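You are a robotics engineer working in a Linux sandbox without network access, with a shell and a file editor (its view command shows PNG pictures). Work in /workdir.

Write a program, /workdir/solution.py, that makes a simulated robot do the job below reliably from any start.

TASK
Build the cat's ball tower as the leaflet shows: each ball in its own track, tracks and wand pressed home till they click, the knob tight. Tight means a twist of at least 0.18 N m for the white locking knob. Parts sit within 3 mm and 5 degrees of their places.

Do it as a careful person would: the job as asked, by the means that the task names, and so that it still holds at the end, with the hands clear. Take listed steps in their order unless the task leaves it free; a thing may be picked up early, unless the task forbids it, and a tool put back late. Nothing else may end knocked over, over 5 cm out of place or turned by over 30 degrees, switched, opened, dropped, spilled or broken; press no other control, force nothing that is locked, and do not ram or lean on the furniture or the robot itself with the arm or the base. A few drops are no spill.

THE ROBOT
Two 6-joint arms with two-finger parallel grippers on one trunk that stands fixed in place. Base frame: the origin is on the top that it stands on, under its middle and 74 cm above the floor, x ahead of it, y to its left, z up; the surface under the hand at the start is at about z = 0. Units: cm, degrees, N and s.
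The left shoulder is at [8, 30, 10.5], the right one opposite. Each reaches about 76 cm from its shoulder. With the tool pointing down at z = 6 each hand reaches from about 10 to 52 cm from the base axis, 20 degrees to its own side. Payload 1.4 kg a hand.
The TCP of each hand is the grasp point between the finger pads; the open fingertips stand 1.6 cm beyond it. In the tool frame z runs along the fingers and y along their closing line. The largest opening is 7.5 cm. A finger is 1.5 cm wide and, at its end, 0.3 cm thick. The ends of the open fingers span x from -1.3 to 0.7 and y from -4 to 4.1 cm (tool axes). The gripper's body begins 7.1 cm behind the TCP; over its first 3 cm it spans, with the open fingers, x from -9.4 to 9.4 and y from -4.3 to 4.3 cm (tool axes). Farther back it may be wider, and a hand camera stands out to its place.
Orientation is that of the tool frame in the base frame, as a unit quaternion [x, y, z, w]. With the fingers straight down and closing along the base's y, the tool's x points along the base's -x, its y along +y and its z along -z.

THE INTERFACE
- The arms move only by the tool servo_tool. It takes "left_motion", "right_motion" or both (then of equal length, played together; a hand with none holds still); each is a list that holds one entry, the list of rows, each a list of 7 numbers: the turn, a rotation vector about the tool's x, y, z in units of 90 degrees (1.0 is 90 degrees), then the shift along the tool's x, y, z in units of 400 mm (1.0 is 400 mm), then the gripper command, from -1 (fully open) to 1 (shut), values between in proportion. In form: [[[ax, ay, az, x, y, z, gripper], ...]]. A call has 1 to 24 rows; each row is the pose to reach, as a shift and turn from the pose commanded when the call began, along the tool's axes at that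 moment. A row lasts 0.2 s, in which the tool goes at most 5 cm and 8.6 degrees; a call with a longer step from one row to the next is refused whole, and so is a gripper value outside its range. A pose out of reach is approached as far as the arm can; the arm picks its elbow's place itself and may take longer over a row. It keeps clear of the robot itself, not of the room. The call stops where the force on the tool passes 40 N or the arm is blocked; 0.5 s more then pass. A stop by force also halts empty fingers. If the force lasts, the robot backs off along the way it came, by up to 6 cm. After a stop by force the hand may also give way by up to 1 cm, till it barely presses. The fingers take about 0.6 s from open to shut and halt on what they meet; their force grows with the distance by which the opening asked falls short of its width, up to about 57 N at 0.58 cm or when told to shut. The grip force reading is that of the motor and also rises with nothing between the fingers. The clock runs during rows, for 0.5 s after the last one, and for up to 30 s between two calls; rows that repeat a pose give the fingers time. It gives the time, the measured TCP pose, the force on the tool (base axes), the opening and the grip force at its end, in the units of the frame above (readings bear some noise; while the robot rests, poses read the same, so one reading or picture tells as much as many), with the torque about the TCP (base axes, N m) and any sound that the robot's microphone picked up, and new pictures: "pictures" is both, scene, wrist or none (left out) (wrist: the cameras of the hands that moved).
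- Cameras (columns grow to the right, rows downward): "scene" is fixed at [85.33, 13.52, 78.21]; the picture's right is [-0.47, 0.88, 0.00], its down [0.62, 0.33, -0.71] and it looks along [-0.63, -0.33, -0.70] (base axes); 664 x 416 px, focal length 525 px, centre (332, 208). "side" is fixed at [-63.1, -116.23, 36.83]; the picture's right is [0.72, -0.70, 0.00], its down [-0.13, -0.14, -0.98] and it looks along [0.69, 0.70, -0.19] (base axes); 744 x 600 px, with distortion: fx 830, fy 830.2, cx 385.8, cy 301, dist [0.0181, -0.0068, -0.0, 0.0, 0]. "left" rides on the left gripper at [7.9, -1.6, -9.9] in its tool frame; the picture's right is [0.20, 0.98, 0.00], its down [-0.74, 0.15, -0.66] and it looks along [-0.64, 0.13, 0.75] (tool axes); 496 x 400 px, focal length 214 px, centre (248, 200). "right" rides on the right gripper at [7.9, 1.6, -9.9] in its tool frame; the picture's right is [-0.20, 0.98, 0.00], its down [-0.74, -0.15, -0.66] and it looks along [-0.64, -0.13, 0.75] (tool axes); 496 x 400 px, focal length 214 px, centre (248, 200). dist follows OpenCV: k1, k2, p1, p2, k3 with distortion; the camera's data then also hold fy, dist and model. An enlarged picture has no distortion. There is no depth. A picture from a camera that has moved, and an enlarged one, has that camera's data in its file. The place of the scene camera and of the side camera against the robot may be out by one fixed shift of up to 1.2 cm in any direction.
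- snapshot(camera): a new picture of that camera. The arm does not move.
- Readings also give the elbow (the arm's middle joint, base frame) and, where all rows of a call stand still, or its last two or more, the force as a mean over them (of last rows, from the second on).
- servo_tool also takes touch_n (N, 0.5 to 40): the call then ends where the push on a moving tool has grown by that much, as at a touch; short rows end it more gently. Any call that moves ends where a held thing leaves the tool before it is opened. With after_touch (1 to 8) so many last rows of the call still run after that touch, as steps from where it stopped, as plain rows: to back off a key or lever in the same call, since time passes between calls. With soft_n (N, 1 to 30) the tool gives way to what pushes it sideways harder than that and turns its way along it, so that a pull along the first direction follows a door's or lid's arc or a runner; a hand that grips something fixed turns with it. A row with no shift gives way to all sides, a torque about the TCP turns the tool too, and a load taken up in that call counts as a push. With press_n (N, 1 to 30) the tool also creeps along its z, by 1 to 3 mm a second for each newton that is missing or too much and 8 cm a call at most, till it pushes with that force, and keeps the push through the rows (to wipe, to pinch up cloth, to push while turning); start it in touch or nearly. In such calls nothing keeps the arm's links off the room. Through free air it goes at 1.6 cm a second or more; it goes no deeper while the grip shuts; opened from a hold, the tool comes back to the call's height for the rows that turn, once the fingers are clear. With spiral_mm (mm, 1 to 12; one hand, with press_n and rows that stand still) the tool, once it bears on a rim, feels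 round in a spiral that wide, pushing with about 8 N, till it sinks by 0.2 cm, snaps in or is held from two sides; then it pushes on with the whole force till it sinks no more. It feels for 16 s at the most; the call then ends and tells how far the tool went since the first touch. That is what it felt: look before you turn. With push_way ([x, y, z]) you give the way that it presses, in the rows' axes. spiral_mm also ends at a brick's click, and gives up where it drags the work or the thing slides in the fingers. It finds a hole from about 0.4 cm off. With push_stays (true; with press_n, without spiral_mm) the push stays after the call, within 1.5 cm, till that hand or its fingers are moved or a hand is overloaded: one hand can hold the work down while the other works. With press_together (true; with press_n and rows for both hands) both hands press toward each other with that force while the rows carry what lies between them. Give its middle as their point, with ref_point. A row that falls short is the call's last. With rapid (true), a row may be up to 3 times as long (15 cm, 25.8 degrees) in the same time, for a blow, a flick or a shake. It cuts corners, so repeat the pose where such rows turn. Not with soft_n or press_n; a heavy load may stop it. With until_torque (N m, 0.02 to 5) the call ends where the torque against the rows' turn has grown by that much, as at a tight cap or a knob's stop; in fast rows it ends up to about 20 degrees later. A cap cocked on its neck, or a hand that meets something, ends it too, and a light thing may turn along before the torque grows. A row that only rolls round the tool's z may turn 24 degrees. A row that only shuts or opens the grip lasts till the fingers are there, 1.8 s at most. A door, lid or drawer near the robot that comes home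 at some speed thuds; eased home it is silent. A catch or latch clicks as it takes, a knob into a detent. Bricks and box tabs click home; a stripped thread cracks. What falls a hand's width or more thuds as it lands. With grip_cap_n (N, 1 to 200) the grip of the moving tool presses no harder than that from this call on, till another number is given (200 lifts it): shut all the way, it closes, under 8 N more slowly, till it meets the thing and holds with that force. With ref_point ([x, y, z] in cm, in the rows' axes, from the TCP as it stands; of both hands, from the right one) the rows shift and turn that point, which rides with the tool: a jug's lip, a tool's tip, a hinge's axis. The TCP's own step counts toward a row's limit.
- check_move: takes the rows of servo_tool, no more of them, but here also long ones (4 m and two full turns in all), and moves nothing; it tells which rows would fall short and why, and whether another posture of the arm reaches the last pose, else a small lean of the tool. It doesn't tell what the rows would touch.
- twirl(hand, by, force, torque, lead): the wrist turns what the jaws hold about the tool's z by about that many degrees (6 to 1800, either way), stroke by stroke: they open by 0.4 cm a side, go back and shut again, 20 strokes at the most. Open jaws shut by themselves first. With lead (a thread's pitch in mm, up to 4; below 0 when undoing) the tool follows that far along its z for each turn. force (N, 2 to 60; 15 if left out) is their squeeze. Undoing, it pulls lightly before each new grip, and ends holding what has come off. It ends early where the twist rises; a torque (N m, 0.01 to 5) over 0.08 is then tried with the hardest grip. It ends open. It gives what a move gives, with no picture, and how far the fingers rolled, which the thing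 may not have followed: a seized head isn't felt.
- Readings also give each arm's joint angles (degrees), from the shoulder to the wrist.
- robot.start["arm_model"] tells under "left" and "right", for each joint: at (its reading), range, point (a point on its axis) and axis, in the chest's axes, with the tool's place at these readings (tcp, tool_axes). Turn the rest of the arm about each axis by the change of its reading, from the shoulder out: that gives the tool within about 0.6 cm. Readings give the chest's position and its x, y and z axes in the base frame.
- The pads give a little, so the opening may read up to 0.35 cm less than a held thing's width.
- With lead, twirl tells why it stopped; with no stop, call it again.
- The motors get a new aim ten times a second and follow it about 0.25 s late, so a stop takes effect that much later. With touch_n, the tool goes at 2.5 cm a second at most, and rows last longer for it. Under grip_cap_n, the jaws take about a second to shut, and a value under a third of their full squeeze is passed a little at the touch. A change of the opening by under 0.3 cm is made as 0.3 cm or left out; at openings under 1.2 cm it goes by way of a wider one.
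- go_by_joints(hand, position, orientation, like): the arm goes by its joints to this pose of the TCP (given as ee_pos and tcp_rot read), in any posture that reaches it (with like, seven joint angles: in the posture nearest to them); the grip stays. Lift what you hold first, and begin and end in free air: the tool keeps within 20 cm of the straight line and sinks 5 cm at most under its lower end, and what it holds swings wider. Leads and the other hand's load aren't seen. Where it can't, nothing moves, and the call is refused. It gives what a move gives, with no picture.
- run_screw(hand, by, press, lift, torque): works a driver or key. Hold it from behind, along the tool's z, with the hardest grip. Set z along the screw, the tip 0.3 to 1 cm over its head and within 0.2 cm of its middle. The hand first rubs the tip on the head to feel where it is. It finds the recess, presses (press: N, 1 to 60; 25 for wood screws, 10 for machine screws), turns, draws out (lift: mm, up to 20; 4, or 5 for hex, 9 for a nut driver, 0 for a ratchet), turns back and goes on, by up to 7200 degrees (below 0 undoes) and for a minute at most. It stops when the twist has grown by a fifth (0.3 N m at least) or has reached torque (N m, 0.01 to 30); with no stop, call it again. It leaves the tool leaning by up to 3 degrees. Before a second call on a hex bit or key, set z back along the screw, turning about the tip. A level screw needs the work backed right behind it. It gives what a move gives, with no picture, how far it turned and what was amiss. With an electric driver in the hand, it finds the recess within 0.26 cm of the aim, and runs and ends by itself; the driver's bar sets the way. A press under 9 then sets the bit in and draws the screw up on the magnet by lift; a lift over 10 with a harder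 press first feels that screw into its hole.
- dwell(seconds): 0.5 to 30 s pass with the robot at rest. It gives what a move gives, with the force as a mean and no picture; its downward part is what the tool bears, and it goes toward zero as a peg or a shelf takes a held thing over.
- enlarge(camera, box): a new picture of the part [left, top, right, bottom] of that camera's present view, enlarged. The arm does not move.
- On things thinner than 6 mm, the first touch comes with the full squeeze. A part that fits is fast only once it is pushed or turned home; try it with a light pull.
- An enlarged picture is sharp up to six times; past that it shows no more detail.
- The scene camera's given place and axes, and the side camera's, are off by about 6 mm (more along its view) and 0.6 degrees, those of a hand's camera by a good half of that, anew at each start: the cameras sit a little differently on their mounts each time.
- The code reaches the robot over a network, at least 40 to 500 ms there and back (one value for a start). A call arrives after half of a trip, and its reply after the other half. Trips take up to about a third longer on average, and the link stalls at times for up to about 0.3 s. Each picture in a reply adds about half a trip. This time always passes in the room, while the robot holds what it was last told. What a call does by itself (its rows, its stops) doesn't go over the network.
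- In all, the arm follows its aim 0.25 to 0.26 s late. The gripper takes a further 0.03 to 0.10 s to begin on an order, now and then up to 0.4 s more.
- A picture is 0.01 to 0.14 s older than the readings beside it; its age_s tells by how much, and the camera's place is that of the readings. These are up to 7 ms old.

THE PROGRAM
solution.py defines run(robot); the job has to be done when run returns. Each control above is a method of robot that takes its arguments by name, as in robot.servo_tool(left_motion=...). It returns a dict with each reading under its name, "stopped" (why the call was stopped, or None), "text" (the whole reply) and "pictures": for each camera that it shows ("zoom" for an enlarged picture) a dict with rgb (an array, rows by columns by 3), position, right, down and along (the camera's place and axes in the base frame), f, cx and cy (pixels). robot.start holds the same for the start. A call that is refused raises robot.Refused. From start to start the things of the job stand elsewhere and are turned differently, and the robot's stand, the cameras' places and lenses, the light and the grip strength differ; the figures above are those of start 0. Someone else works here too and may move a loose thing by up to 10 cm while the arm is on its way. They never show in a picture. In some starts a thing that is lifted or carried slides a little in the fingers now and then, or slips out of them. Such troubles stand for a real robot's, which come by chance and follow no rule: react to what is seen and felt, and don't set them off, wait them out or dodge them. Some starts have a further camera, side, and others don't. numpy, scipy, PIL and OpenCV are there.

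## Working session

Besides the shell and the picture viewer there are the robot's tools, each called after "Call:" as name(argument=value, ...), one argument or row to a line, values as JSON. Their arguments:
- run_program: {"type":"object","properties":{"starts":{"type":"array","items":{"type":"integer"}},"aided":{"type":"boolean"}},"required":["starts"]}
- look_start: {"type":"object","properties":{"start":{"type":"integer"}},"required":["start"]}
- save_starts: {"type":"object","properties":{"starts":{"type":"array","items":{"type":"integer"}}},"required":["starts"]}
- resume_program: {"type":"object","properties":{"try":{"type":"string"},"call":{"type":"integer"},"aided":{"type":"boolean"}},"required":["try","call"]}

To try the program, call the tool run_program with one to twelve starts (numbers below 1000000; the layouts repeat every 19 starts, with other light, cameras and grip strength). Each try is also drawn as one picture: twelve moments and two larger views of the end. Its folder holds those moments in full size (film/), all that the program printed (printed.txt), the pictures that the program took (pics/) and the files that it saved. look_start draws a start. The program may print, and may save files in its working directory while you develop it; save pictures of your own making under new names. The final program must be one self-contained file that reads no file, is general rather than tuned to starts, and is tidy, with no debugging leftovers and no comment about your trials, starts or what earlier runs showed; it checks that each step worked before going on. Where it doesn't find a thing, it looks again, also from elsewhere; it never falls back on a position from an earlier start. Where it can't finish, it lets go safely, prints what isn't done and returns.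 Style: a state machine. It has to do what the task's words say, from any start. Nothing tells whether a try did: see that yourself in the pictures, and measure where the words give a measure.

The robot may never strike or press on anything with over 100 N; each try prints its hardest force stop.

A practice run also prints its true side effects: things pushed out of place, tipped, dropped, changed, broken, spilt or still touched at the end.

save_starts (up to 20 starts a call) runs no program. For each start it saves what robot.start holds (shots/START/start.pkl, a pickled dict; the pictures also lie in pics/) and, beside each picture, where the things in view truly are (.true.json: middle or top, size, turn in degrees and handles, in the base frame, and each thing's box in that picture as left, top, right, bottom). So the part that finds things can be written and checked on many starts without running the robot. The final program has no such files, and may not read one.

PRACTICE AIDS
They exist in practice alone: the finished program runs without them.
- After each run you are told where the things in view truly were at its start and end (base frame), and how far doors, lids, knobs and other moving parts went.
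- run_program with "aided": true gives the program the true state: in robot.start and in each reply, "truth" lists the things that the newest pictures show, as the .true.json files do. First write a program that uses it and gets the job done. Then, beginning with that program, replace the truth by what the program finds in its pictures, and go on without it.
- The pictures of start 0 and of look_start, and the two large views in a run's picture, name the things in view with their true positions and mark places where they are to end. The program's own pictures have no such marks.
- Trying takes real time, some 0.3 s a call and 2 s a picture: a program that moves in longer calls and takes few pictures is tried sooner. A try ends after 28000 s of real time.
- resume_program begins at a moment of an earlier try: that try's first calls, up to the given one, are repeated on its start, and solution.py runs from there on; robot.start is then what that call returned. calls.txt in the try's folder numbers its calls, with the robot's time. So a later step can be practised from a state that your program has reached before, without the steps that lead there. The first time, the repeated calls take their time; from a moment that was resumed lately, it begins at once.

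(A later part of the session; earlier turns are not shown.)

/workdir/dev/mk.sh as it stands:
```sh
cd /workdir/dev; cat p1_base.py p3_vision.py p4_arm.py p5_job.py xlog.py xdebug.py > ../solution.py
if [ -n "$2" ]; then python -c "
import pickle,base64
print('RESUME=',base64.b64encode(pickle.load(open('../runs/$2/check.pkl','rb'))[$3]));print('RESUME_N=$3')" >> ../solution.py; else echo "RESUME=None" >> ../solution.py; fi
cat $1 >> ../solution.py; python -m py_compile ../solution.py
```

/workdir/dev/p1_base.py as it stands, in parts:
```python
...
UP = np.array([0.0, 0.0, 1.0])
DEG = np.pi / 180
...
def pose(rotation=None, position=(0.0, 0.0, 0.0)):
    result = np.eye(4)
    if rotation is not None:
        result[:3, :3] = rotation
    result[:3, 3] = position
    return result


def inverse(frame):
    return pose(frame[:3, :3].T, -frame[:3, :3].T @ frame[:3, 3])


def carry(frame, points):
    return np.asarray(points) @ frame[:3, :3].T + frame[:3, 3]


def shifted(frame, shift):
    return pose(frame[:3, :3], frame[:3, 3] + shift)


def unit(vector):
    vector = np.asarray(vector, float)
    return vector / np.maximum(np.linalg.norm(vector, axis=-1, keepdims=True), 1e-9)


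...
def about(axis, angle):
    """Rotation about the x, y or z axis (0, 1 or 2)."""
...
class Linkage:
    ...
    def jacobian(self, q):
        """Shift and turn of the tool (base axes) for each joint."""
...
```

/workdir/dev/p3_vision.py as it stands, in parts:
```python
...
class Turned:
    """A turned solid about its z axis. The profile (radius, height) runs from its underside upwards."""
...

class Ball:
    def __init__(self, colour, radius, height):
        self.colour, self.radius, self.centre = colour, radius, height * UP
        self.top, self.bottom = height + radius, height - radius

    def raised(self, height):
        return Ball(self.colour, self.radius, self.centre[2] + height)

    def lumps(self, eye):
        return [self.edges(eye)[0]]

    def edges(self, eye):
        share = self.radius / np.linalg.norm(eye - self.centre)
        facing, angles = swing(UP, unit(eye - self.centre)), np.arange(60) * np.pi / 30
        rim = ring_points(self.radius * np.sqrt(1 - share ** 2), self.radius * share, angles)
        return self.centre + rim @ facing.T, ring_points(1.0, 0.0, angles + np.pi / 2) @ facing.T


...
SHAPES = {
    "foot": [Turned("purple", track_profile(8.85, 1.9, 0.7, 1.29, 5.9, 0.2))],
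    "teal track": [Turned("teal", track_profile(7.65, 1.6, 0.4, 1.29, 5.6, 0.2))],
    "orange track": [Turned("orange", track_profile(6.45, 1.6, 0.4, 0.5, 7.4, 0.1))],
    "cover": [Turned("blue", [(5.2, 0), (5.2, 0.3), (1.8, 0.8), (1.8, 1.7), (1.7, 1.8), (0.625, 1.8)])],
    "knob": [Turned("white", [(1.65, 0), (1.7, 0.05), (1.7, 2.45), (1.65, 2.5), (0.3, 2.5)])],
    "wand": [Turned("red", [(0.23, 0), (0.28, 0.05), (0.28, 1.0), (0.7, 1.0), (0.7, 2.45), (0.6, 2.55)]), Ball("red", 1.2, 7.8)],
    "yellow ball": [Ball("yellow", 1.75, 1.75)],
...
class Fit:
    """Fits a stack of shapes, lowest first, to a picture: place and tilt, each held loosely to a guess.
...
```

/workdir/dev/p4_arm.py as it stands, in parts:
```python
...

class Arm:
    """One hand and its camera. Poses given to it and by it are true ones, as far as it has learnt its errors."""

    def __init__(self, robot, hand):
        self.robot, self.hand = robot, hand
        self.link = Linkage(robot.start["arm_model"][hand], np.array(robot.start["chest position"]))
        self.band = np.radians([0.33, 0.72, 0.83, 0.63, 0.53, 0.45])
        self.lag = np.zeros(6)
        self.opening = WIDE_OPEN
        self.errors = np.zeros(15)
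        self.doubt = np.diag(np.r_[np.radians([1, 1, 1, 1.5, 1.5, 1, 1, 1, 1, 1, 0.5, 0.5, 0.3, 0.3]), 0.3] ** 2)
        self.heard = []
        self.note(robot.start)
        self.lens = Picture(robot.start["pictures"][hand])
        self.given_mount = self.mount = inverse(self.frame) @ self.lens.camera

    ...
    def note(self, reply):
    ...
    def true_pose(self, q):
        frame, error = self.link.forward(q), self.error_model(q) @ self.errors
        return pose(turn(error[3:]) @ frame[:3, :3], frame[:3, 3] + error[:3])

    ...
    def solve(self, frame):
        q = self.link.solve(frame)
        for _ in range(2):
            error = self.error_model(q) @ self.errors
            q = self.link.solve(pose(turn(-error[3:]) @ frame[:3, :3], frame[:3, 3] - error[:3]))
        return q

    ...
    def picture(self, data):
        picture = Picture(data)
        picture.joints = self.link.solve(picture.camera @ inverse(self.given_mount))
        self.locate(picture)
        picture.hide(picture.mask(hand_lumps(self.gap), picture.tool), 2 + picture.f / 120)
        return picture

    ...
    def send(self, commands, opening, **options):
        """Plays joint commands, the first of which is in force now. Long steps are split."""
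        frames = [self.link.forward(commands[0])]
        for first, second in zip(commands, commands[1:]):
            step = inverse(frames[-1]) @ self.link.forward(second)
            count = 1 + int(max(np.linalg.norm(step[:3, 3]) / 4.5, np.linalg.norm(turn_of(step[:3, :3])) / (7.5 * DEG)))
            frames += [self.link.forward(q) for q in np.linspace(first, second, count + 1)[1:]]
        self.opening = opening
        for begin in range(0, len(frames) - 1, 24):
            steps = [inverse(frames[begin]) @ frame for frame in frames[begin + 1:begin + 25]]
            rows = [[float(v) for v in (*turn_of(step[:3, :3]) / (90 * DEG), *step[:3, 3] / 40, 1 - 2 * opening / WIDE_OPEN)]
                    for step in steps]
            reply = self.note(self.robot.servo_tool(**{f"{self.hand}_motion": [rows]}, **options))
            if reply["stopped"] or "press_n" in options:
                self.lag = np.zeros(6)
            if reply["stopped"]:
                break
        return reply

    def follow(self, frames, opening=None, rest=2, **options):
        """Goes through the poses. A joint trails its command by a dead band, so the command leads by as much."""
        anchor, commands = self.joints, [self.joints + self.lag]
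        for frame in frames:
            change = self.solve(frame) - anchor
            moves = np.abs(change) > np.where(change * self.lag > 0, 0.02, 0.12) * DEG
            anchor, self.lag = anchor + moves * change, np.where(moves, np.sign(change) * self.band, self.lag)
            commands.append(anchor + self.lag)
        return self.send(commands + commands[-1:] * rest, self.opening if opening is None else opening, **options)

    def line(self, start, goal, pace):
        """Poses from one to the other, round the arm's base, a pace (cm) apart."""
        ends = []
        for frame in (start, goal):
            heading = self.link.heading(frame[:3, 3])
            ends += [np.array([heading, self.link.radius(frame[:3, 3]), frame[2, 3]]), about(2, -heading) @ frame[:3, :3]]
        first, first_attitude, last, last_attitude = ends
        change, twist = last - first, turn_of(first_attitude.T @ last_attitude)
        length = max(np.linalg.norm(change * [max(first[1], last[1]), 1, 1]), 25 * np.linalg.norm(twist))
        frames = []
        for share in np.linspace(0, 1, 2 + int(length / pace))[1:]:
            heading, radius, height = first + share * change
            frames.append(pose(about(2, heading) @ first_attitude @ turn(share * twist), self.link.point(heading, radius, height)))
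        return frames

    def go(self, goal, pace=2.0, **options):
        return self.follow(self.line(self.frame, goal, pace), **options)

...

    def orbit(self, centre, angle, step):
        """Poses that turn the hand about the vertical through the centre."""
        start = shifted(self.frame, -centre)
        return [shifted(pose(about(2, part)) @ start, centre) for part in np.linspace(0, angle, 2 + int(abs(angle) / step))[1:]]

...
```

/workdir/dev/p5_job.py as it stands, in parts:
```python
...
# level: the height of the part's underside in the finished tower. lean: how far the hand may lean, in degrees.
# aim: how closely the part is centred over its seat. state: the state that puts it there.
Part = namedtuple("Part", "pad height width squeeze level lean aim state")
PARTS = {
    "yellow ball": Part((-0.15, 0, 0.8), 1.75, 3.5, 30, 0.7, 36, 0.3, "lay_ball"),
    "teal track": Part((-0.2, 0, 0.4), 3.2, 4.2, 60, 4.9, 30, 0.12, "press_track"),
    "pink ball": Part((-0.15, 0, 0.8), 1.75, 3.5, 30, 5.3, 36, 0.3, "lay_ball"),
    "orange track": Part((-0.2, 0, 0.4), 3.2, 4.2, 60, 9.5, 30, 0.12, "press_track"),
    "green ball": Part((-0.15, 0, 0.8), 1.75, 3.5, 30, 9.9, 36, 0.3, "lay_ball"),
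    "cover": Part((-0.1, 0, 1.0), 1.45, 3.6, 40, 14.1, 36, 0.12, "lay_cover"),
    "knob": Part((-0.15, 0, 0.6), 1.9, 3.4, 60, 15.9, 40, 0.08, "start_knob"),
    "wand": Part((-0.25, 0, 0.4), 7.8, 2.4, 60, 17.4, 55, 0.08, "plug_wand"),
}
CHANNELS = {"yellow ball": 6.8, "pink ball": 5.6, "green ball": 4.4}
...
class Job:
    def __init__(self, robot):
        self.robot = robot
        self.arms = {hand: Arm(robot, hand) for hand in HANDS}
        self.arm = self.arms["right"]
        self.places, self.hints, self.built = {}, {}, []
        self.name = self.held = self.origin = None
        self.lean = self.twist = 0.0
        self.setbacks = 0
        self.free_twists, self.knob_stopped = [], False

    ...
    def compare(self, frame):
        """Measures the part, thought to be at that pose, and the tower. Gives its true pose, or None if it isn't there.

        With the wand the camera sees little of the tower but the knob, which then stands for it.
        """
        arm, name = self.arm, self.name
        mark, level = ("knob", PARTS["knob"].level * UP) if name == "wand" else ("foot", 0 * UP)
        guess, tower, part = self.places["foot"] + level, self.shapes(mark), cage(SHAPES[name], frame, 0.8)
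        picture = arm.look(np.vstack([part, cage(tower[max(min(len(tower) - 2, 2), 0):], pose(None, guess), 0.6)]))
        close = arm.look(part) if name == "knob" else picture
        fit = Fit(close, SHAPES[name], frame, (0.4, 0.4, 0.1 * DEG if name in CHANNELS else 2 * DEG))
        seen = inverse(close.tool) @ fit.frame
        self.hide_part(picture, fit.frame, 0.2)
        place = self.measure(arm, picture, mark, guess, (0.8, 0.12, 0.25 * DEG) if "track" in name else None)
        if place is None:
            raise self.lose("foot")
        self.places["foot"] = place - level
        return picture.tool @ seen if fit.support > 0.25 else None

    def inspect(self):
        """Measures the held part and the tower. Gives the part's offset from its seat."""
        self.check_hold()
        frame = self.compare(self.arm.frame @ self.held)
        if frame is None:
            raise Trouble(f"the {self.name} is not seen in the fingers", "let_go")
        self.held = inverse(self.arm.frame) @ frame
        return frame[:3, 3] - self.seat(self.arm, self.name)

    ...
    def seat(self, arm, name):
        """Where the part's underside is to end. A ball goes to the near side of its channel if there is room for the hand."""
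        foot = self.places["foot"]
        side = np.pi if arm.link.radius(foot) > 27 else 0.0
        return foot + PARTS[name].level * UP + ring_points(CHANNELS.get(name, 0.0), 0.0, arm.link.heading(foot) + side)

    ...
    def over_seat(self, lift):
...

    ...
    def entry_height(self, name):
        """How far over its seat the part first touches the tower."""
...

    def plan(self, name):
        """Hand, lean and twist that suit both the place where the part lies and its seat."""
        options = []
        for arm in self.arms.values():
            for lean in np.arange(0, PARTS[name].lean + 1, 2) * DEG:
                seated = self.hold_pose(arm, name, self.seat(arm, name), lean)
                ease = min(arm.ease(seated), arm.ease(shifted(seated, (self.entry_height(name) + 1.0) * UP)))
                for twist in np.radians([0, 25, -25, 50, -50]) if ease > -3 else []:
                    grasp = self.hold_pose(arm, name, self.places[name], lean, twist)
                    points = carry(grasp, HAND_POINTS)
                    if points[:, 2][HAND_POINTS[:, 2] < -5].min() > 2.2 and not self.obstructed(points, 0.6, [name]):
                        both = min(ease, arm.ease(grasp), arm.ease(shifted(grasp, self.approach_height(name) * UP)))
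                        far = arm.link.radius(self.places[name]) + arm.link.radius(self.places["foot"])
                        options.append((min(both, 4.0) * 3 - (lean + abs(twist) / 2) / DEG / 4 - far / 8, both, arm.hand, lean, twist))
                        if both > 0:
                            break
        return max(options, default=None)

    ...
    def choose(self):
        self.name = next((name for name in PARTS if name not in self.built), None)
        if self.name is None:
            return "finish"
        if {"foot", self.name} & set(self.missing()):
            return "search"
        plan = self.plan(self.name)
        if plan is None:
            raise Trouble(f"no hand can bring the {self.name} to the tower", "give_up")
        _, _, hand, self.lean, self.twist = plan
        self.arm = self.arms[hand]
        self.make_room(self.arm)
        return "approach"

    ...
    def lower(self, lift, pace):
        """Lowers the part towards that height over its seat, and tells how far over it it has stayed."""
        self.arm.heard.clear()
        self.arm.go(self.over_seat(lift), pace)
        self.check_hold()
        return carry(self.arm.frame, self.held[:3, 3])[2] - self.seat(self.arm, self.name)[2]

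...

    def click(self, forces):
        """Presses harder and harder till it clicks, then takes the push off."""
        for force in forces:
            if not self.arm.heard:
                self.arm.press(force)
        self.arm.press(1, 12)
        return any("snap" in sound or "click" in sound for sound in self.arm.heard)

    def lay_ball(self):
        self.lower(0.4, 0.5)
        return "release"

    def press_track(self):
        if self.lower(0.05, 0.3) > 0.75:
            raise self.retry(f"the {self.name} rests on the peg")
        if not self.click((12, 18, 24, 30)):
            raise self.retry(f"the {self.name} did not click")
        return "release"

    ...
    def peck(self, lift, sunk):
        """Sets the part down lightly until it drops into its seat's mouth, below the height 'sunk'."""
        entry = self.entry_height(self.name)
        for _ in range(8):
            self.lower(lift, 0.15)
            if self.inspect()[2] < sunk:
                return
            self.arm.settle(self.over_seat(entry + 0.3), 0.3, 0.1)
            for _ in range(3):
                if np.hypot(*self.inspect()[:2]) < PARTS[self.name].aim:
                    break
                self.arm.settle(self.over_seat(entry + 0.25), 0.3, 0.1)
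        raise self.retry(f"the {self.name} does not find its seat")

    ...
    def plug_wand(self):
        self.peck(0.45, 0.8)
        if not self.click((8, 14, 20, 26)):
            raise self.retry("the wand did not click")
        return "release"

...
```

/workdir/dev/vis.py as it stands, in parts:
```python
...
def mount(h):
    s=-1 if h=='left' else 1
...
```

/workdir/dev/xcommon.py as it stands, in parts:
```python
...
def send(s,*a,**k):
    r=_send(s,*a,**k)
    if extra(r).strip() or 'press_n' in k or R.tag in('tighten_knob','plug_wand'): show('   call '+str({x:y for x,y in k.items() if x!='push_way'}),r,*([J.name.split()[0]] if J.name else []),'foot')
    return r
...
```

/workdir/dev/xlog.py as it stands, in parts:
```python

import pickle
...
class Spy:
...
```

```bash
cd /workdir/dev; python - <<'E'
s=open('p3_vision.py').read()
s=s.replace('''"wand": [Turned("red", [(0.23, 0), (0.28, 0.05), (0.28, 1.0), (0.7, 1.0), (0.7, 2.45), (0.6, 2.55)]), Ball("red", 1.2, 7.8)],''','''"wand": [Pin("red", [(0.28, 0), (0.28, 1.0)]), Turned("red", [(0.7, 1.0), (0.7, 2.45), (0.6, 2.55)]), Ball("red", 1.2, 7.8)],''')
s=s.replace('''class Ball:
''','''class Pin(Turned):
    """A piece that may be sunk in a hole: it hides things, but its edges can't be relied on."""

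    def edges(self, eye):
        return np.zeros((0, 3)), np.zeros((0, 3))


class Ball:
''')
open('p3_vision.py','w').write(s)

s=open('p4_arm.py').read()
s=s.replace('''class Arm:
''','''STIFFNESS = np.array([80.0, 80.0, 80.0, 10.0, 10.0, 10.0])  # N m for a radian between a joint and its command


class Arm:
''')
s=s.replace('''        self.band = np.radians([0.33, 0.72, 0.83, 0.63, 0.53, 0.45])
        self.lag = np.zeros(6)
''','''        self.band = np.radians([0.3, 0.6, 0.85, 0.75, 0.55, 0.5])
        self.lag, self.way = np.zeros(6), np.zeros(6)
''')
old=s[s.index("            reply = self.note(self.robot.servo_tool("):s.index("    def line(self")]
new='''            reply = self.note(self.robot.servo_tool(**{f"{self.hand}_motion": [rows]}, **options))
            if reply["stopped"]:
                break
        self.lag = commands[-1] - self.joints
        if reply["stopped"] or "press_n" in options:
            self.lag, self.way = np.zeros(6), np.zeros(6)
        return reply

    def follow(self, frames, opening=None, touching=False, **options):
        """Goes through the poses. A joint trails its command by a dead band, so the command leads by as much.

        In free air, short moves that reverse a joint show how wide its band is just now.
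        """
        start, lead, way = self.joints, np.clip(self.lag, -self.band, self.band), np.zeros(6)
        anchor, commands = start, [start + self.lag]
        for frame in frames:
            change = self.solve(frame) - anchor
            moves = np.abs(change) > np.where(change * lead > 0, 0.02, 0.12) * DEG
            anchor, way = anchor + moves * change, np.where(moves, np.sign(change), way)
            lead = np.where(moves, way * self.band, lead)
            commands.append(anchor + lead)
        reversals, self.way = way * self.way < 0, np.where(way, way, self.way)
        reply = self.send(commands + commands[-1:] * 2, self.opening if opening is None else opening, **options)
        if not touching and self.way.any():
            if np.abs(anchor - start).max() < 8 * DEG:
                excess = np.clip(way * self.lag - self.band, -0.6 * DEG, 0.6 * DEG)
                self.band = np.clip(self.band + 0.2 * reversals * excess, 0.15 * DEG, 1.6 * DEG)
            self.lag = np.where(way, way * self.band, np.clip(self.lag, -self.band, self.band))
        return reply

'''
s=s.replace(old,new)
s=s.replace('''    def orbit(self''','''    def spring(self, q, force):
        """How far the commands must lead the joints for the tool to push straight down with that force."""
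        return -force * self.link.jacobian(q)[2] / 100 / STIFFNESS

    def bear_down(self, most):
        """Pushes straight down, harder and harder till a sound is heard, and takes the push off again."""
        start, correction = self.frame, np.zeros(6)
        for force in np.arange(3, most + 1, 3):
            q = self.solve(shifted(start, (self.frame[2, 3] - start[2, 3]) * UP))
            correction += 0.6 * (q - self.joints)
            reply = self.ramp(q + correction + self.spring(q, force), 3)
            if self.heard or reply["stopped"] or np.linalg.norm(self.frame[:2, 3] - start[:2, 3]) > 1.2:
                break
        self.ramp(self.joints, 8)
        self.way = np.zeros(6)

    def ramp(self, command, rows):
        return self.send([*np.linspace(self.joints + self.lag, command, rows + 1), command], self.opening)

    def orbit(self''')
open('p4_arm.py','w').write(s)

s=open('p5_job.py').read()
s=s.replace('''# aim: how closely the part is centred over its seat. state: the state that puts it there.
Part = namedtuple("Part", "pad height width squeeze level lean aim state")''','''# aim: how closely the part is centred over its seat. push: the force that it takes. state: the state that puts it there.
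Part = namedtuple("Part", "pad height width squeeze level lean aim push state")''')
s=s.replace('0.3, "lay_ball"','0.3, 0, "lay_ball"').replace('0.12, "press_track"','0.12, 26, "press_track"').replace('0.12, "lay_cover"','0.12, 0, "lay_cover"').replace('0.08, "start_knob"','0.08, 0, "start_knob"').replace('0.08, "plug_wand"','0.1, 20, "plug_wand"')
old=s[s.index("    def click(self"):s.index("    def lay_ball")]
new='''    def click(self):
        """Presses the part home. Tells whether it clicked."""
        if not self.arm.heard:
            self.arm.bear_down(PARTS[self.name].push + 10)
        return any("snap" in sound or "click" in sound for sound in self.arm.heard)

'''
s=s.replace(old,new)
s=s.replace("self.click((12, 18, 24, 30))","self.click()")
s=s.replace('''        if not self.click((8, 14, 20, 26)):''','''        self.lower(-0.1, 0.15)
        if not self.click():''')
s=s.replace("self.peck(0.45, 0.8)","self.peck(0.45, 0.72)")
s=s.replace("self.arm.go(self.over_seat(lift), pace)","self.arm.go(self.over_seat(lift), pace, touching=True)")
s=s.replace('''                ease = min(arm.ease(seated), arm.ease(shifted(seated, (self.entry_height(name) + 1.0) * UP)))
''','''                q = arm.solve(seated)
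                pushed = arm.true_pose(q + arm.spring(q, PARTS[name].push))
                ease = min(arm.ease(seated), arm.ease(pushed) + 1, arm.ease(shifted(seated, (self.entry_height(name) + 1.0) * UP)))
''')
s=s.replace('''        fit = Fit(close, SHAPES[name], frame, (0.4, 0.4, 0.1 * DEG if name in CHANNELS else 2 * DEG))
''','''        fit = self.fit_part(close, frame)
''')
s=s.replace('''    def inspect(self):''','''    def fit_part(self, picture, frame):
        """The part's fit near that pose. Where that is poor, a held part may have swung between the pads."""
        fits, pads = [], picture.tool @ pose(None, PARTS[self.name].pad)
        swings = self.held is not None and self.name not in CHANNELS
        for angle in np.radians([0, 6, -6, 13, -13, 21, -21] if swings else [0]):
            guess = pads @ pose(about(1, angle)) @ inverse(pads) @ frame
            fits.append(Fit(picture, SHAPES[self.name], guess, (0.4, 0.4, 0.1 * DEG if self.name in CHANNELS else 2 * DEG)))
            if fits[-1].support > 0.6:
                break
        return max(fits, key=lambda fit: fit.support)

    def inspect(self):''')
s=s.replace("        for _ in range(8):\n            self.lower(lift","        for _ in range(12):\n            self.lower(lift")
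open('p5_job.py','w').write(s)
s=open('xcommon.py').read()
s=s.replace("R.tag in('tighten_knob','plug_wand')","R.tag in('tighten_knob','plug_wand','press_track')")
open('xcommon.py','w').write(s)
E
grep -n "rest=" p5_job.py p4_arm.py; sh mk.sh xcommon.py 016_start9 416
```

```text
(no output)
```

Call:
resume_program(
  try="016_start9",
  call=416,
  aided=true,
)

```text
start 9: the program ran to its end; ended at 848 s after 47 calls; force stops 0; side effects: none; picture: runs/018_start9/film.png
truly, at the start (base frame, cm): purple track foot middle [24.4, 17.8, 3.0], turned 33.0 degrees; yellow track ball middle [18.7, -15.8, 2.2], turned -82.0 degrees; pink track ball middle [19.8, -23.8, 2.2], turned -82.0 degrees; green track ball middle [17.6, -7.9, 2.2], turned -82.0 degrees; blue track cover middle [38.8, 52.0, 1.3], turned -92.0 degrees; teal track middle [25.7, 43.1, 3.2], turned -92.0 degrees; orange track middle [31.3, -9.0, 4.1], turned -82.0 degrees; white locking knob middle [28.7, -22.5, 1.7], turned -82.0 degrees; red teaser wand middle [38.2, -21.7, 5.2], turned -82.0 degrees; ball tower leaflet middle [57.2, 15.7, 13.3], turned -91.0 degrees; white track tray middle [30.8, 46.3, 0.6], turned -92.0 degrees; grey ball tray middle [28.1, -14.5, 0.9], turned -82.0 degrees; purple t-shirt middle [59.2, 63.8, 4.4], its own corners (two of the hem, then the upper outer ends) [[49.8, 63.0, 0.3], [60.2, 65.6, 0.2], [51.1, 50.9, 1.2], [52.3, 69.7, 0.1]], the middle of its top edge [70.2, 60.6, 0.5], 12% lying open; test frame middle [25.0, 37.8, -26.7], turned -90.0 degrees; red memory module middle [19.5, 19.7, -26.4], turned -90.0 degrees; red memory module middle [19.5, 15.7, -26.4], turned -90.0 degrees
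truly, at the end (base frame, cm): purple track foot middle [24.2, 18.0, 3.0], turned 22.0 degrees; yellow track ball middle [29.0, 13.3, 2.5], turned -53.0 degrees; pink track ball middle [21.5, 13.2, 7.1], turned 1.0 degrees; green track ball middle [27.6, 15.1, 11.7], turned -65.0 degrees; blue track cover middle [24.2, 18.0, 15.0], turned -176.0 degrees; teal track middle [24.2, 18.0, 7.7], turned -172.0 degrees; orange track middle [24.2, 18.0, 13.2], turned -71.0 degrees; white locking knob middle [24.2, 18.0, 17.2], turned -22.0 degrees; red teaser wand middle [24.2, 18.0, 22.0], turned -58.0 degrees; white track tray middle [30.8, 46.3, 0.6], turned -92.0 degrees; grey ball tray middle [28.1, -14.5, 0.9], turned -82.0 degrees
463 The ball tower is built.
```

```bash
cd /workdir/runs/018_start9; grep -v "white1" say.txt | cut -c1-240
```

```text
416 STATE carry_over wand left 44 0 t 776.9
  fit0 419 red3 sup 0.79 col 0.88 seen 0.71 sd 0.04 0.69 [23.77 17.67 20.8 ] axis [0.6  1.22] chg [-0.04 -0.1  -0.01]
   offset [-0.15  0.14  3.32] [('wand', [23.9, 18.3, 25.4], 1, -58.0), ('foot', [24.2, 18.0, 3.0], 0, 22.0)]
419 STATE align wand left 44 0 t 784.6
  fit2 422 red3 sup 0.76 col 0.88 seen 0.70 sd 0.04 0.69 [24.06 17.51 19.45] axis [-0.59  0.55] chg [ 0.07 -0.02 -0.01]
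   offset [0.1  0.03 1.99] [('wand', [24.1, 18.1, 24.0], 1, -58.0), ('foot', [24.2, 18.0, 3.0], 0, 22.0)]
  fit4 426 red3 sup 0.81 col 0.86 seen 0.72 sd 0.04 0.69 [23.98 17.42 18.68] axis [ 0.9  -0.36] chg [-0.02 -0.03 -0.  ]
   offset [ 0.01 -0.08  1.21] [('wand', [24.1, 17.9, 23.2], 1, -58.0), ('foot', [24.2, 18.0, 3.0], 0, 22.0)]
426 STATE plug_wand wand left 44 0 t 792.9
427    call {} [-0.   -0.02  0.86] [-0.76  0.43] F [2.  2.  5.4] M [ 0.1   0.14 -0.11] gap 2.23  [('wand', [24.0, 18.1, 22.9], 1, -58.0), ('foot', [24.2, 18.0, 3.0], 0, 22.0)]
  fit6 428 red3 sup 0.77 col 0.88 seen 0.72 sd 0.04 0.64 [23.99 17.48 18.33] axis [-1.05  0.6 ] chg [0.03 0.01 0.  ]
   offset [ 0.01 -0.    0.92] [('wand', [24.0, 18.1, 22.9], 1, -58.0), ('foot', [24.2, 18.0, 3.0], 0, 22.0)]
429    call {} [ 0.17 -0.09  1.31] [-0.6   0.34] F [-1.7  1.5 -7.2] M [-0.1  -0.06  0.01] gap 2.23  [('wand', [24.2, 17.9, 23.3], 1, -58.0), ('foot', [24.2, 18.0, 3.0], 0, 22.0)]
  fit8 430 red3 sup 0.74 col 0.88 seen 0.71 sd 0.04 0.69 [24.14 17.41 18.74] axis [-0.64  0.53] chg [-0.01  0.01  0.02]
   offset [ 0.18 -0.12  1.27] [('wand', [24.2, 17.9, 23.3], 1, -58.0), ('foot', [24.2, 18.0, 3.0], 0, 22.0)]
431    call {} [-0.04  0.08  1.26] [0.11 0.02] F [-0.8  1.3 -6.1] M [-0.04 -0.11  0.02] gap 2.23  [('wand', [24.0, 18.1, 23.3], 1, -58.0), ('foot', [24.2, 18.0, 3.0], 0, 22.0)]
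  fit10 432 red3 sup 0.81 col 0.87 seen 0.71 sd 0.03 0.68 [23.92 17.57 18.67] axis [ 0.41 -0.4 ] chg [-0.01 -0.03 -0.06]
   offset [-0.05  0.05  1.24] [('wand', [24.0, 18.1, 23.3], 1, -58.0), ('foot', [24.2, 18.0, 3.0], 0, 22.0)]
433    call {} [-0.05  0.1   0.87] [-0.49  0.36] F [-2.  -3.5  6.4] M [0.1  0.14 0.07] gap 2.23  [('wand', [23.9, 18.2, 22.9], 1, -58.0), ('foot', [24.2, 18.0, 3.0], 0, 22.0)]
  fit12 434 red3 sup 0.77 col 0.87 seen 0.70 sd 0.04 0.70 [23.91 17.62 18.34] axis [-0.72  0.62] chg [-0.    0.    0.04]
   offset [-0.09  0.08  0.92] [('wand', [23.9, 18.2, 22.9], 1, -58.0), ('foot', [24.2, 18.0, 3.0], 0, 22.0)]
435    call {} [0.05 0.   1.27] [0.   0.12] F [-1.6 -0.4 -6.7] M [-0.09 -0.08  0.07] gap 2.23  [('wand', [24.1, 18.0, 23.3], 1, -58.0), ('foot', [24.2, 18.0, 3.0], 0, 22.0)]
  fit14 436 red3 sup 0.78 col 0.87 seen 0.72 sd 0.04 0.69 [24.03 17.57 18.66] axis [ 0.4  -0.28] chg [-0.02  0.03 -0.03]
   offset [ 0.06 -0.    1.22] [('wand', [24.1, 18.0, 23.3], 1, -58.0), ('foot', [24.2, 18.0, 3.0], 0, 22.0)]
437    call {} [-0.06  0.04  0.89] [-0.35  0.23] F [-0.8 -1.3  5.8] M [0.06 0.15 0.04] gap 2.23  [('wand', [23.9, 18.2, 22.9], 1, -58.0), ('foot', [24.2, 18.0, 3.0], 0, 22.0)]
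  fit16 438 red3 sup 0.75 col 0.87 seen 0.70 sd 0.04 0.71 [23.9  17.6  18.35] axis [-1.07  0.9 ] chg [-0.01 -0.01  0.02]
   offset [-0.09  0.09  0.93] [('wand', [23.9, 18.2, 22.9], 1, -58.0), ('foot', [24.2, 18.0, 3.0], 0, 22.0)]
439    call {} [-0.06 -0.05  1.33] [0.21 0.08] F [-0.4  4.1 -5.3] M [-0.09 -0.06  0.05] gap 2.23  [('wand', [24.1, 18.0, 23.3], 2, -58.0), ('foot', [24.2, 18.0, 3.0], 0, 22.0)]
  fit18 440 red3 sup 0.80 col 0.88 seen 0.72 sd 0.04 0.70 [23.94 17.47 18.74] axis [ 0.67 -0.33] chg [ 0.02  0.01 -0.01]
   offset [0.03 0.01 1.29] [('wand', [24.1, 18.0, 23.3], 2, -58.0), ('foot', [24.2, 18.0, 3.0], 0, 22.0)]
441    call {} [-0.16 -0.04  0.87] [-0.33  0.23] F [1.8 1.9 6. ] M [0.05 0.15 0.05] gap 2.23  [('wand', [23.8, 18.0, 22.9], 1, -58.0), ('foot', [24.2, 18.0, 3.0], 0, 22.0)]
  fit20 442 red3 sup 0.76 col 0.87 seen 0.71 sd 0.04 0.69 [23.73 17.44 18.32] axis [ 0.09 -0.11] chg [-0.02  0.01 -0.  ]
   offset [-0.22 -0.04  0.89] [('wand', [23.8, 18.0, 22.9], 1, -58.0), ('foot', [24.2, 18.0, 3.0], 0, 22.0)]
443    call {} [0.08 0.15 1.37] [ 0.1  -0.15] F [-1.4  0.  -6.4] M [-0.11 -0.1   0.09] gap 2.23  [('wand', [24.1, 18.1, 23.4], 1, -58.0), ('foot', [24.2, 18.0, 3.0], 0, 22.0)]
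444    call {} [-0.1  -0.06  1.41] [-0.   -0.04] F [3.  1.  5.5] M [ 0.1   0.08 -0.05] gap 2.23  [('wand', [23.9, 18.0, 23.4], 1, -58.0), ('foot', [24.2, 18.0, 3.0], 0, 22.0)]
445    call {} [-0.11  0.1   1.22] [ 0.11 -0.02] F [-0.6 -2.7  3.9] M [0.07 0.1  0.07] gap 2.23  [('wand', [23.9, 18.1, 23.2], 1, -58.0), ('foot', [24.2, 18.0, 3.0], 0, 22.0)]
  fit22 446 red3 sup 0.73 col 0.88 seen 0.71 sd 0.04 0.71 [23.85 17.54 18.65] axis [-0.54  0.46] chg [ 0.01 -0.03  0.  ]
   offset [-0.16  0.01  1.21] [('wand', [23.9, 18.1, 23.2], 1, -58.0), ('foot', [24.2, 18.0, 3.0], 0, 22.0)]
447    call {} [ 0.17 -0.01  1.28] [-0.28 -0.02] F [-2.5 -1.9 -6.6] M [-0.15 -0.04  0.02] gap 2.23  [('wand', [24.2, 17.9, 23.3], 1, -58.0), ('foot', [24.2, 18.0, 3.0], 0, 22.0)]
448    call {} [ 0.05 -0.08  1.29] [-0.02  0.07] F [-0.8  0.5 -3.6] M [-0.09 -0.04  0.07] gap 2.23  [('wand', [24.1, 17.9, 23.3], 1, -58.0), ('foot', [24.2, 18.0, 3.0], 0, 22.0)]
  fit24 449 red3 sup 0.79 col 0.86 seen 0.71 sd 0.03 0.59 [23.99 17.51 18.8 ] axis [-1.02  0.09] chg [-0.07  0.05  0.08]
   offset [ 0.02 -0.03  1.37] [('wand', [24.1, 17.9, 23.3], 1, -58.0), ('foot', [24.2, 18.0, 3.0], 0, 22.0)]
450    call {} [ 0.12 -0.08  0.57] [-0.25 -0.01] F [ 0.  -2.1  5.6] M [0.05 0.06 0.09] gap 2.23  [('wand', [24.3, 17.9, 22.5], 2, -58.0), ('foot', [24.2, 18.0, 3.0], 0, 22.0)]
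  fit26 451 red3 sup 0.74 col 0.86 seen 0.70 sd 0.04 0.69 [24.21 17.44 17.89] axis [0.37 0.18] chg [ 0.14 -0.01 -0.11]
   offset [ 0.21 -0.14  0.49] [('wand', [24.3, 17.9, 22.5], 2, -58.0), ('foot', [24.2, 18.0, 3.0], 0, 22.0)]
452    call {} [ 0.21 -0.15  0.07] [-0.43  0.41] F [2.7 2.  5.4] M [ 0.03  0.12 -0.15] gap 2.23  [('wand', [24.2, 17.9, 22.1], 1, -58.0), ('foot', [24.2, 18.0, 3.0], 0, 22.0)]
453    call {} [ 0.23 -0.05  0.04] [-0.6   0.25] F [-0.3  0.   3.1] M [ 0.   -0.07 -0.01] gap 2.23  [('wand', [24.2, 17.9, 22.1], 1, -58.0), ('foot', [24.2, 18.0, 3.0], 0, 22.0)]
454    call {} [ 0.2  -0.07 -0.12] [-0.3  -0.01] F [0.6 0.1 3.4] M [-0.1  -0.13 -0.01] gap 2.23  [('wand', [24.2, 17.9, 22.1], 1, -58.0), ('foot', [24.2, 18.0, 3.0], 0, 22.0)]
455    call {} [ 0.14 -0.05 -0.16] [-0.17  0.06] F [ 0.3 -3.  10.8] M [ 0.02 -0.04  0.03] gap 2.23  [('wand', [24.2, 17.9, 22.1], 1, -58.0), ('foot', [24.2, 18.0, 3.0], 0, 22.0)]
456    call {} [ 0.12 -0.03 -0.35] [-0.17  0.06] F [ 0.1 -1.5 13.3] M [0.04 0.   0.06] gap 2.23  [('wand', [24.2, 18.0, 22.0], 1, -58.0), ('foot', [24.2, 18.0, 3.0], 0, 22.0)]
457    call {} [-0.01  0.04 -0.54] [0.01 0.12] F [-1.  -3.4 15.7] M [0.07 0.02 0.08] gap 2.23 heard: snap [('wand', [24.2, 18.0, 21.9], 1, -58.0), ('foot', [24.2, 18.0, 3.0], 0, 22.0)]
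458    call {} [ 0.24 -0.17 -0.07] [-1.19  0.93] F [-1.   1.2  0.1] M [-0.03  0.06 -0.04] gap 2.23  [('wand', [24.2, 18.0, 22.0], 1, -58.0), ('foot', [24.2, 18.0, 3.0], 0, 22.0)]
458 STATE release wand left 44 0 t 836.1
460 STATE verify wand left 44 0 t 839.9
  fit28 461 red3 sup 0.78 col 0.84 seen 1.00 sd 0.02 0.27 [24.13 17.33 17.29] axis [0.88 0.21] chg [ 0.13 -0.25 -0.11]
461 STATE choose wand left 44 0 t 839.9
461 STATE finish None left 44 0 t 839.9
!! 463 The ball tower is built.
```

View /workdir/runs/018_start9/film.png

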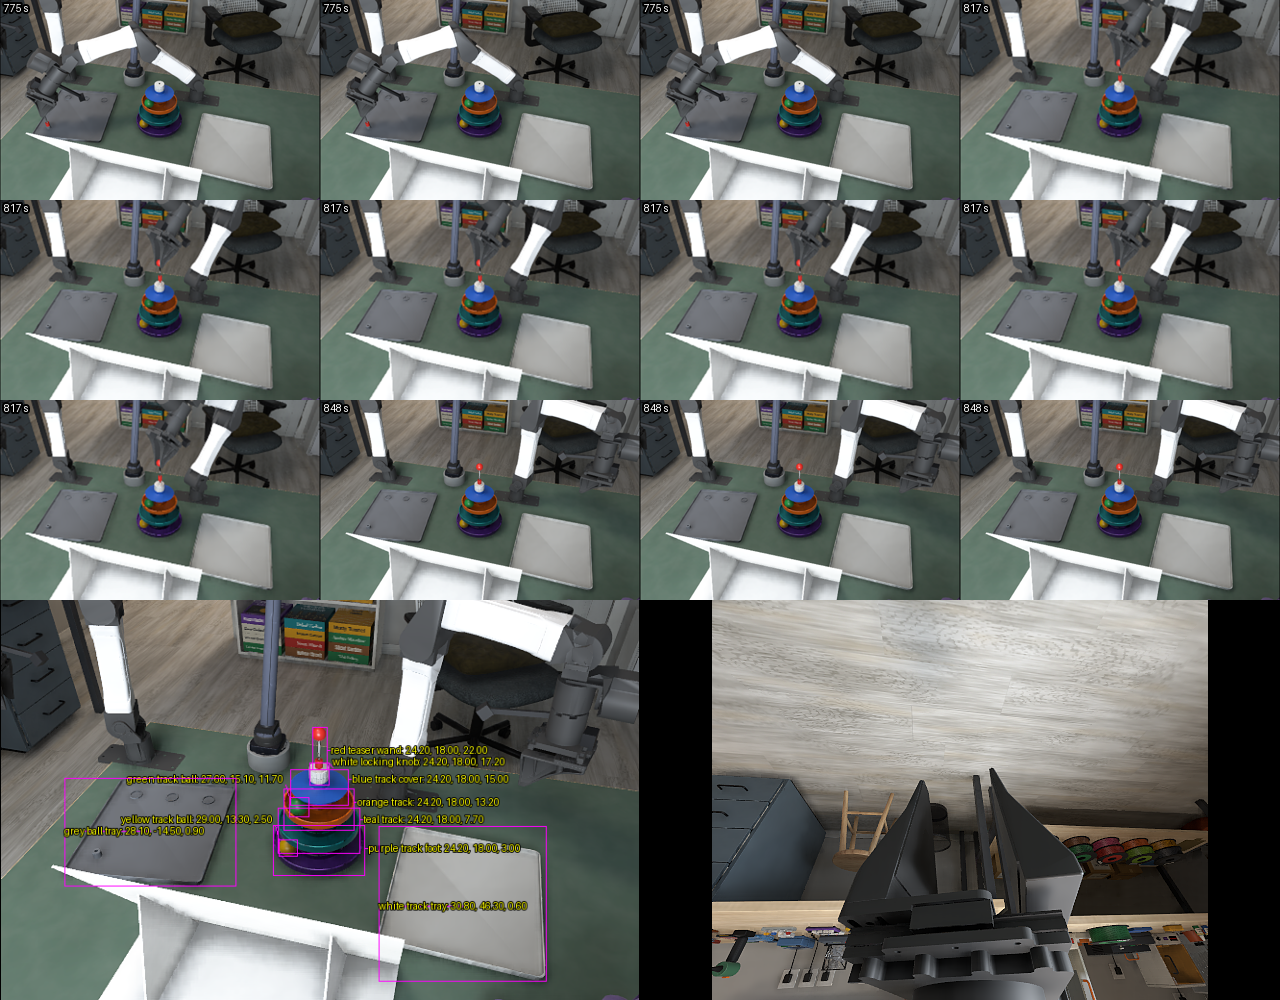

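```bash
cd /workdir/dev; python - <<'E'
s=open('p5_job.py').read()
s=s.replace('''        return picture.tool @ seen if fit.support > 0.25 else None
''','''        return shifted(picture.tool @ seen, self.bias) if fit.support > 0.25 else None
''')
s=s.replace("        self.setbacks = 0\n","        self.setbacks, self.bias = 0, np.zeros(3)\n")
s=s.replace('''        self.arm = self.arms[hand]
        self.make_room''','''        self.arm, self.bias = self.arms[hand], np.zeros(3)
        self.make_room''')
s=s.replace('''        """Sets the part down lightly until it drops into its seat's mouth, below the height 'sunk'."""
''','''        """Sets the part down lightly until it drops into its seat's mouth, below the height 'sunk'.

        While it rests on the rim its height is known, which shows by how much the camera misjudges its distance.
        """
''')
s=s.replace('''            if self.inspect()[2] < sunk:
                return
''','''            height = self.inspect()[2]
            if height < sunk:
                return
            ray = unit(carry(self.arm.frame, self.held[:3, 3]) - carry(self.arm.frame, self.arm.mount[:3, 3]))
            self.bias = np.clip(self.bias + 0.6 * ray * np.clip(entry - 0.02 - height, -0.15, 0.15) / ray[2], -0.25, 0.25)
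''')
open('p5_job.py','w').write(s)
E
sh mk.sh xcommon.py
```

```text
(no output)
```

Call:
run_program(
  starts=[0,4,10],
  aided=true,
)

```text
start 0: the program ran to its end; ended at 765 s after 439 calls; force stops 0; side effects: none; picture: runs/019_start0/film.png
truly, at the start (base frame, cm): purple track foot middle [24.6, -23.1, 3.0], turned -157.0 degrees; yellow track ball middle [17.0, -51.0, 2.2], turned -90.0 degrees; pink track ball middle [17.0, -59.0, 2.2], turned -90.0 degrees; green track ball middle [17.0, -43.0, 2.2], turned -90.0 degrees; blue track cover middle [32.3, 11.0, 1.3], turned -104.0 degrees; teal track middle [17.6, 4.8, 3.2], turned -104.0 degrees; orange track middle [30.5, -46.0, 4.1], turned -90.0 degrees; white locking knob middle [26.0, -59.0, 1.7], turned -90.0 degrees; red teaser wand middle [35.5, -59.5, 5.2], turned -90.0 degrees; purple t-shirt middle [54.2, 28.8, 4.4], its own corners (two of the hem, then the upper outer ends) [[44.8, 28.0, 0.3], [55.2, 30.6, 0.2], [46.1, 15.9, 1.2], [47.3, 34.7, 0.1]], the middle of its top edge [65.2, 25.6, 0.5], 12% lying open; grey ball tray middle [26.5, -51.0, 0.9], turned -90.0 degrees; white track tray middle [23.3, 7.0, 0.6], turned -104.0 degrees; mainboard middle [17.0, 28.4, -25.5], turned -90.0 degrees; black mainboard tray middle [20.0, 30.4, -27.8], turned -90.0 degrees
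truly, at the end (base frame, cm): purple track foot middle [25.1, -23.1, 3.0], turned -173.0 degrees; yellow track ball middle [31.9, -22.0, 2.5], turned -17.0 degrees; pink track ball middle [30.5, -24.3, 7.1], turned -42.0 degrees; green track ball middle [28.3, -26.0, 11.7], turned -7.0 degrees; blue track cover middle [25.1, -23.2, 15.0], turned -157.0 degrees; teal track middle [25.1, -23.1, 7.7], turned -173.0 degrees; orange track middle [25.1, -23.1, 13.2], turned -49.0 degrees; white locking knob middle [25.1, -23.1, 17.2], turned -52.0 degrees; red teaser wand middle [25.1, -23.1, 22.0], turned -23.0 degrees; grey ball tray middle [26.5, -51.0, 0.9], turned -90.0 degrees
truly, parts that move: brown mailer right inner wall turns from 90 (shut) to 0 (open) degrees: 0 at the start, 0 to 0 on the way, 0 at the end
51 approach: the teal track has moved
160 align: the green ball is not seen in the fingers
226 approach: the knob is not where it was
382 The knob is tight, with about 0.35 N m.
439 The ball tower is built.

start 4: the program ran to its end; ended at 242 s after 132 calls; force stops 0; side effects: none; picture: runs/019_start4/film.png
truly, at the start (base frame, cm): purple track foot middle [30.5, -5.6, 3.0], turned 89.0 degrees; yellow track ball middle [20.0, -32.7, 2.2], turned -97.0 degrees; pink track ball middle [19.0, -40.6, 2.2], turned -97.0 degrees; green track ball middle [20.9, -24.7, 2.2], turned -97.0 degrees; blue track cover middle [38.4, 29.4, 1.3], turned -94.0 degrees; teal track middle [24.9, 20.9, 3.2], turned -94.0 degrees; orange track middle [33.9, -29.2, 4.1], turned -97.0 degrees; white locking knob middle [28.0, -41.6, 1.7], turned -97.0 degrees; red teaser wand middle [37.4, -43.2, 5.2], turned -97.0 degrees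; white track tray middle [30.1, 24.0, 0.6], turned -94.0 degrees; grey ball tray middle [29.4, -33.7, 0.9], turned -97.0 degrees; purple t-shirt middle [59.2, 43.8, 4.4], its own corners (two of the hem, then the upper outer ends) [[49.8, 43.0, 0.3], [60.2, 45.6, 0.2], [51.1, 30.9, 1.2], [52.3, 49.7, 0.1]], the middle of its top edge [70.2, 40.6, 0.5], 12% lying open; teal lever tray middle [55.0, 45.4, -13.9], turned -90.0 degrees; ball tower leaflet middle [57.6, -6.3, 13.3], turned -90.0 degrees
truly, at the end (base frame, cm): purple track foot middle [30.5, -5.6, 3.0], turned 89.0 degrees; yellow track ball middle [20.0, -32.7, 2.2], turned -97.0 degrees; pink track ball middle [19.0, -40.6, 2.2], turned -97.0 degrees; green track ball middle [20.9, -24.7, 2.2], turned -97.0 degrees; blue track cover middle [38.4, 29.4, 1.3], turned -94.0 degrees; teal track middle [24.9, 20.9, 3.2], turned -94.0 degrees; orange track middle [33.9, -29.2, 4.1], turned -97.0 degrees; white locking knob middle [28.0, -41.6, 1.7], turned -97.0 degrees; red teaser wand middle [37.4, -43.2, 5.2], turned -97.0 degrees; grey ball tray middle [29.4, -33.7, 0.9], turned -97.0 degrees; white track tray middle [30.1, 24.0, 0.6], turned -94.0 degrees
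130 search: the yellow ball can't be found
130 Not done: yellow ball, teal track, pink ball, orange track, green ball, cover, knob, wand

start 10: the program ran to its end; ended at 1221 s after 643 calls; force stops 0; side effects: none; picture: runs/019_start10/film.png
truly, at the start (base frame, cm): purple track foot middle [30.4, 16.8, 3.0], turned 30.0 degrees; yellow track ball middle [17.1, -14.9, 2.2], turned -89.0 degrees; pink track ball middle [17.3, -22.9, 2.2], turned -89.0 degrees; green track ball middle [17.0, -6.9, 2.2], turned -89.0 degrees; blue track cover middle [38.2, 50.3, 1.3], turned -96.0 degrees; teal track middle [24.5, 42.3, 3.2], turned -96.0 degrees; orange track middle [30.5, -9.7, 4.1], turned -89.0 degrees; white locking knob middle [26.3, -22.7, 1.7], turned -89.0 degrees; red teaser wand middle [35.8, -23.1, 5.2], turned -89.0 degrees; white track tray middle [29.8, 45.2, 0.6], turned -96.0 degrees; grey ball tray middle [26.6, -14.7, 0.9], turned -89.0 degrees; ball tower leaflet middle [58.2, 14.3, 13.3], turned -89.0 degrees; purple t-shirt middle [59.2, 63.8, 4.4], its own corners (two of the hem, then the upper outer ends) [[49.8, 63.0, 0.3], [60.2, 65.6, 0.2], [51.1, 50.9, 1.2], [52.3, 69.7, 0.1]], the middle of its top edge [70.2, 60.6, 0.5], 12% lying open; model tower middle [83.0, 33.0, 0.6], turned -172.0 degrees
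truly, at the end (base frame, cm): purple track foot middle [30.2, 16.8, 3.0], turned 21.0 degrees; yellow track ball middle [24.6, 20.5, 2.5], turned -51.0 degrees; pink track ball middle [25.7, 20.0, 7.1], turned -45.0 degrees; green track ball middle [26.4, 18.8, 11.7], turned -38.0 degrees; blue track cover middle [30.2, 16.7, 15.0], turned -29.0 degrees; teal track middle [30.2, 16.8, 7.7], turned -168.0 degrees; orange track middle [30.2, 16.8, 13.2], turned -68.0 degrees; white locking knob middle [30.2, 16.8, 17.2], turned -17.0 degrees; red teaser wand middle [30.2, 16.8, 22.0], turned -38.0 degrees; white track tray middle [29.8, 45.2, 0.6], turned -96.0 degrees; grey ball tray middle [26.6, -14.7, 0.9], turned -89.0 degrees
556 The knob is tight, with about 0.46 N m.
643 The ball tower is built.
```

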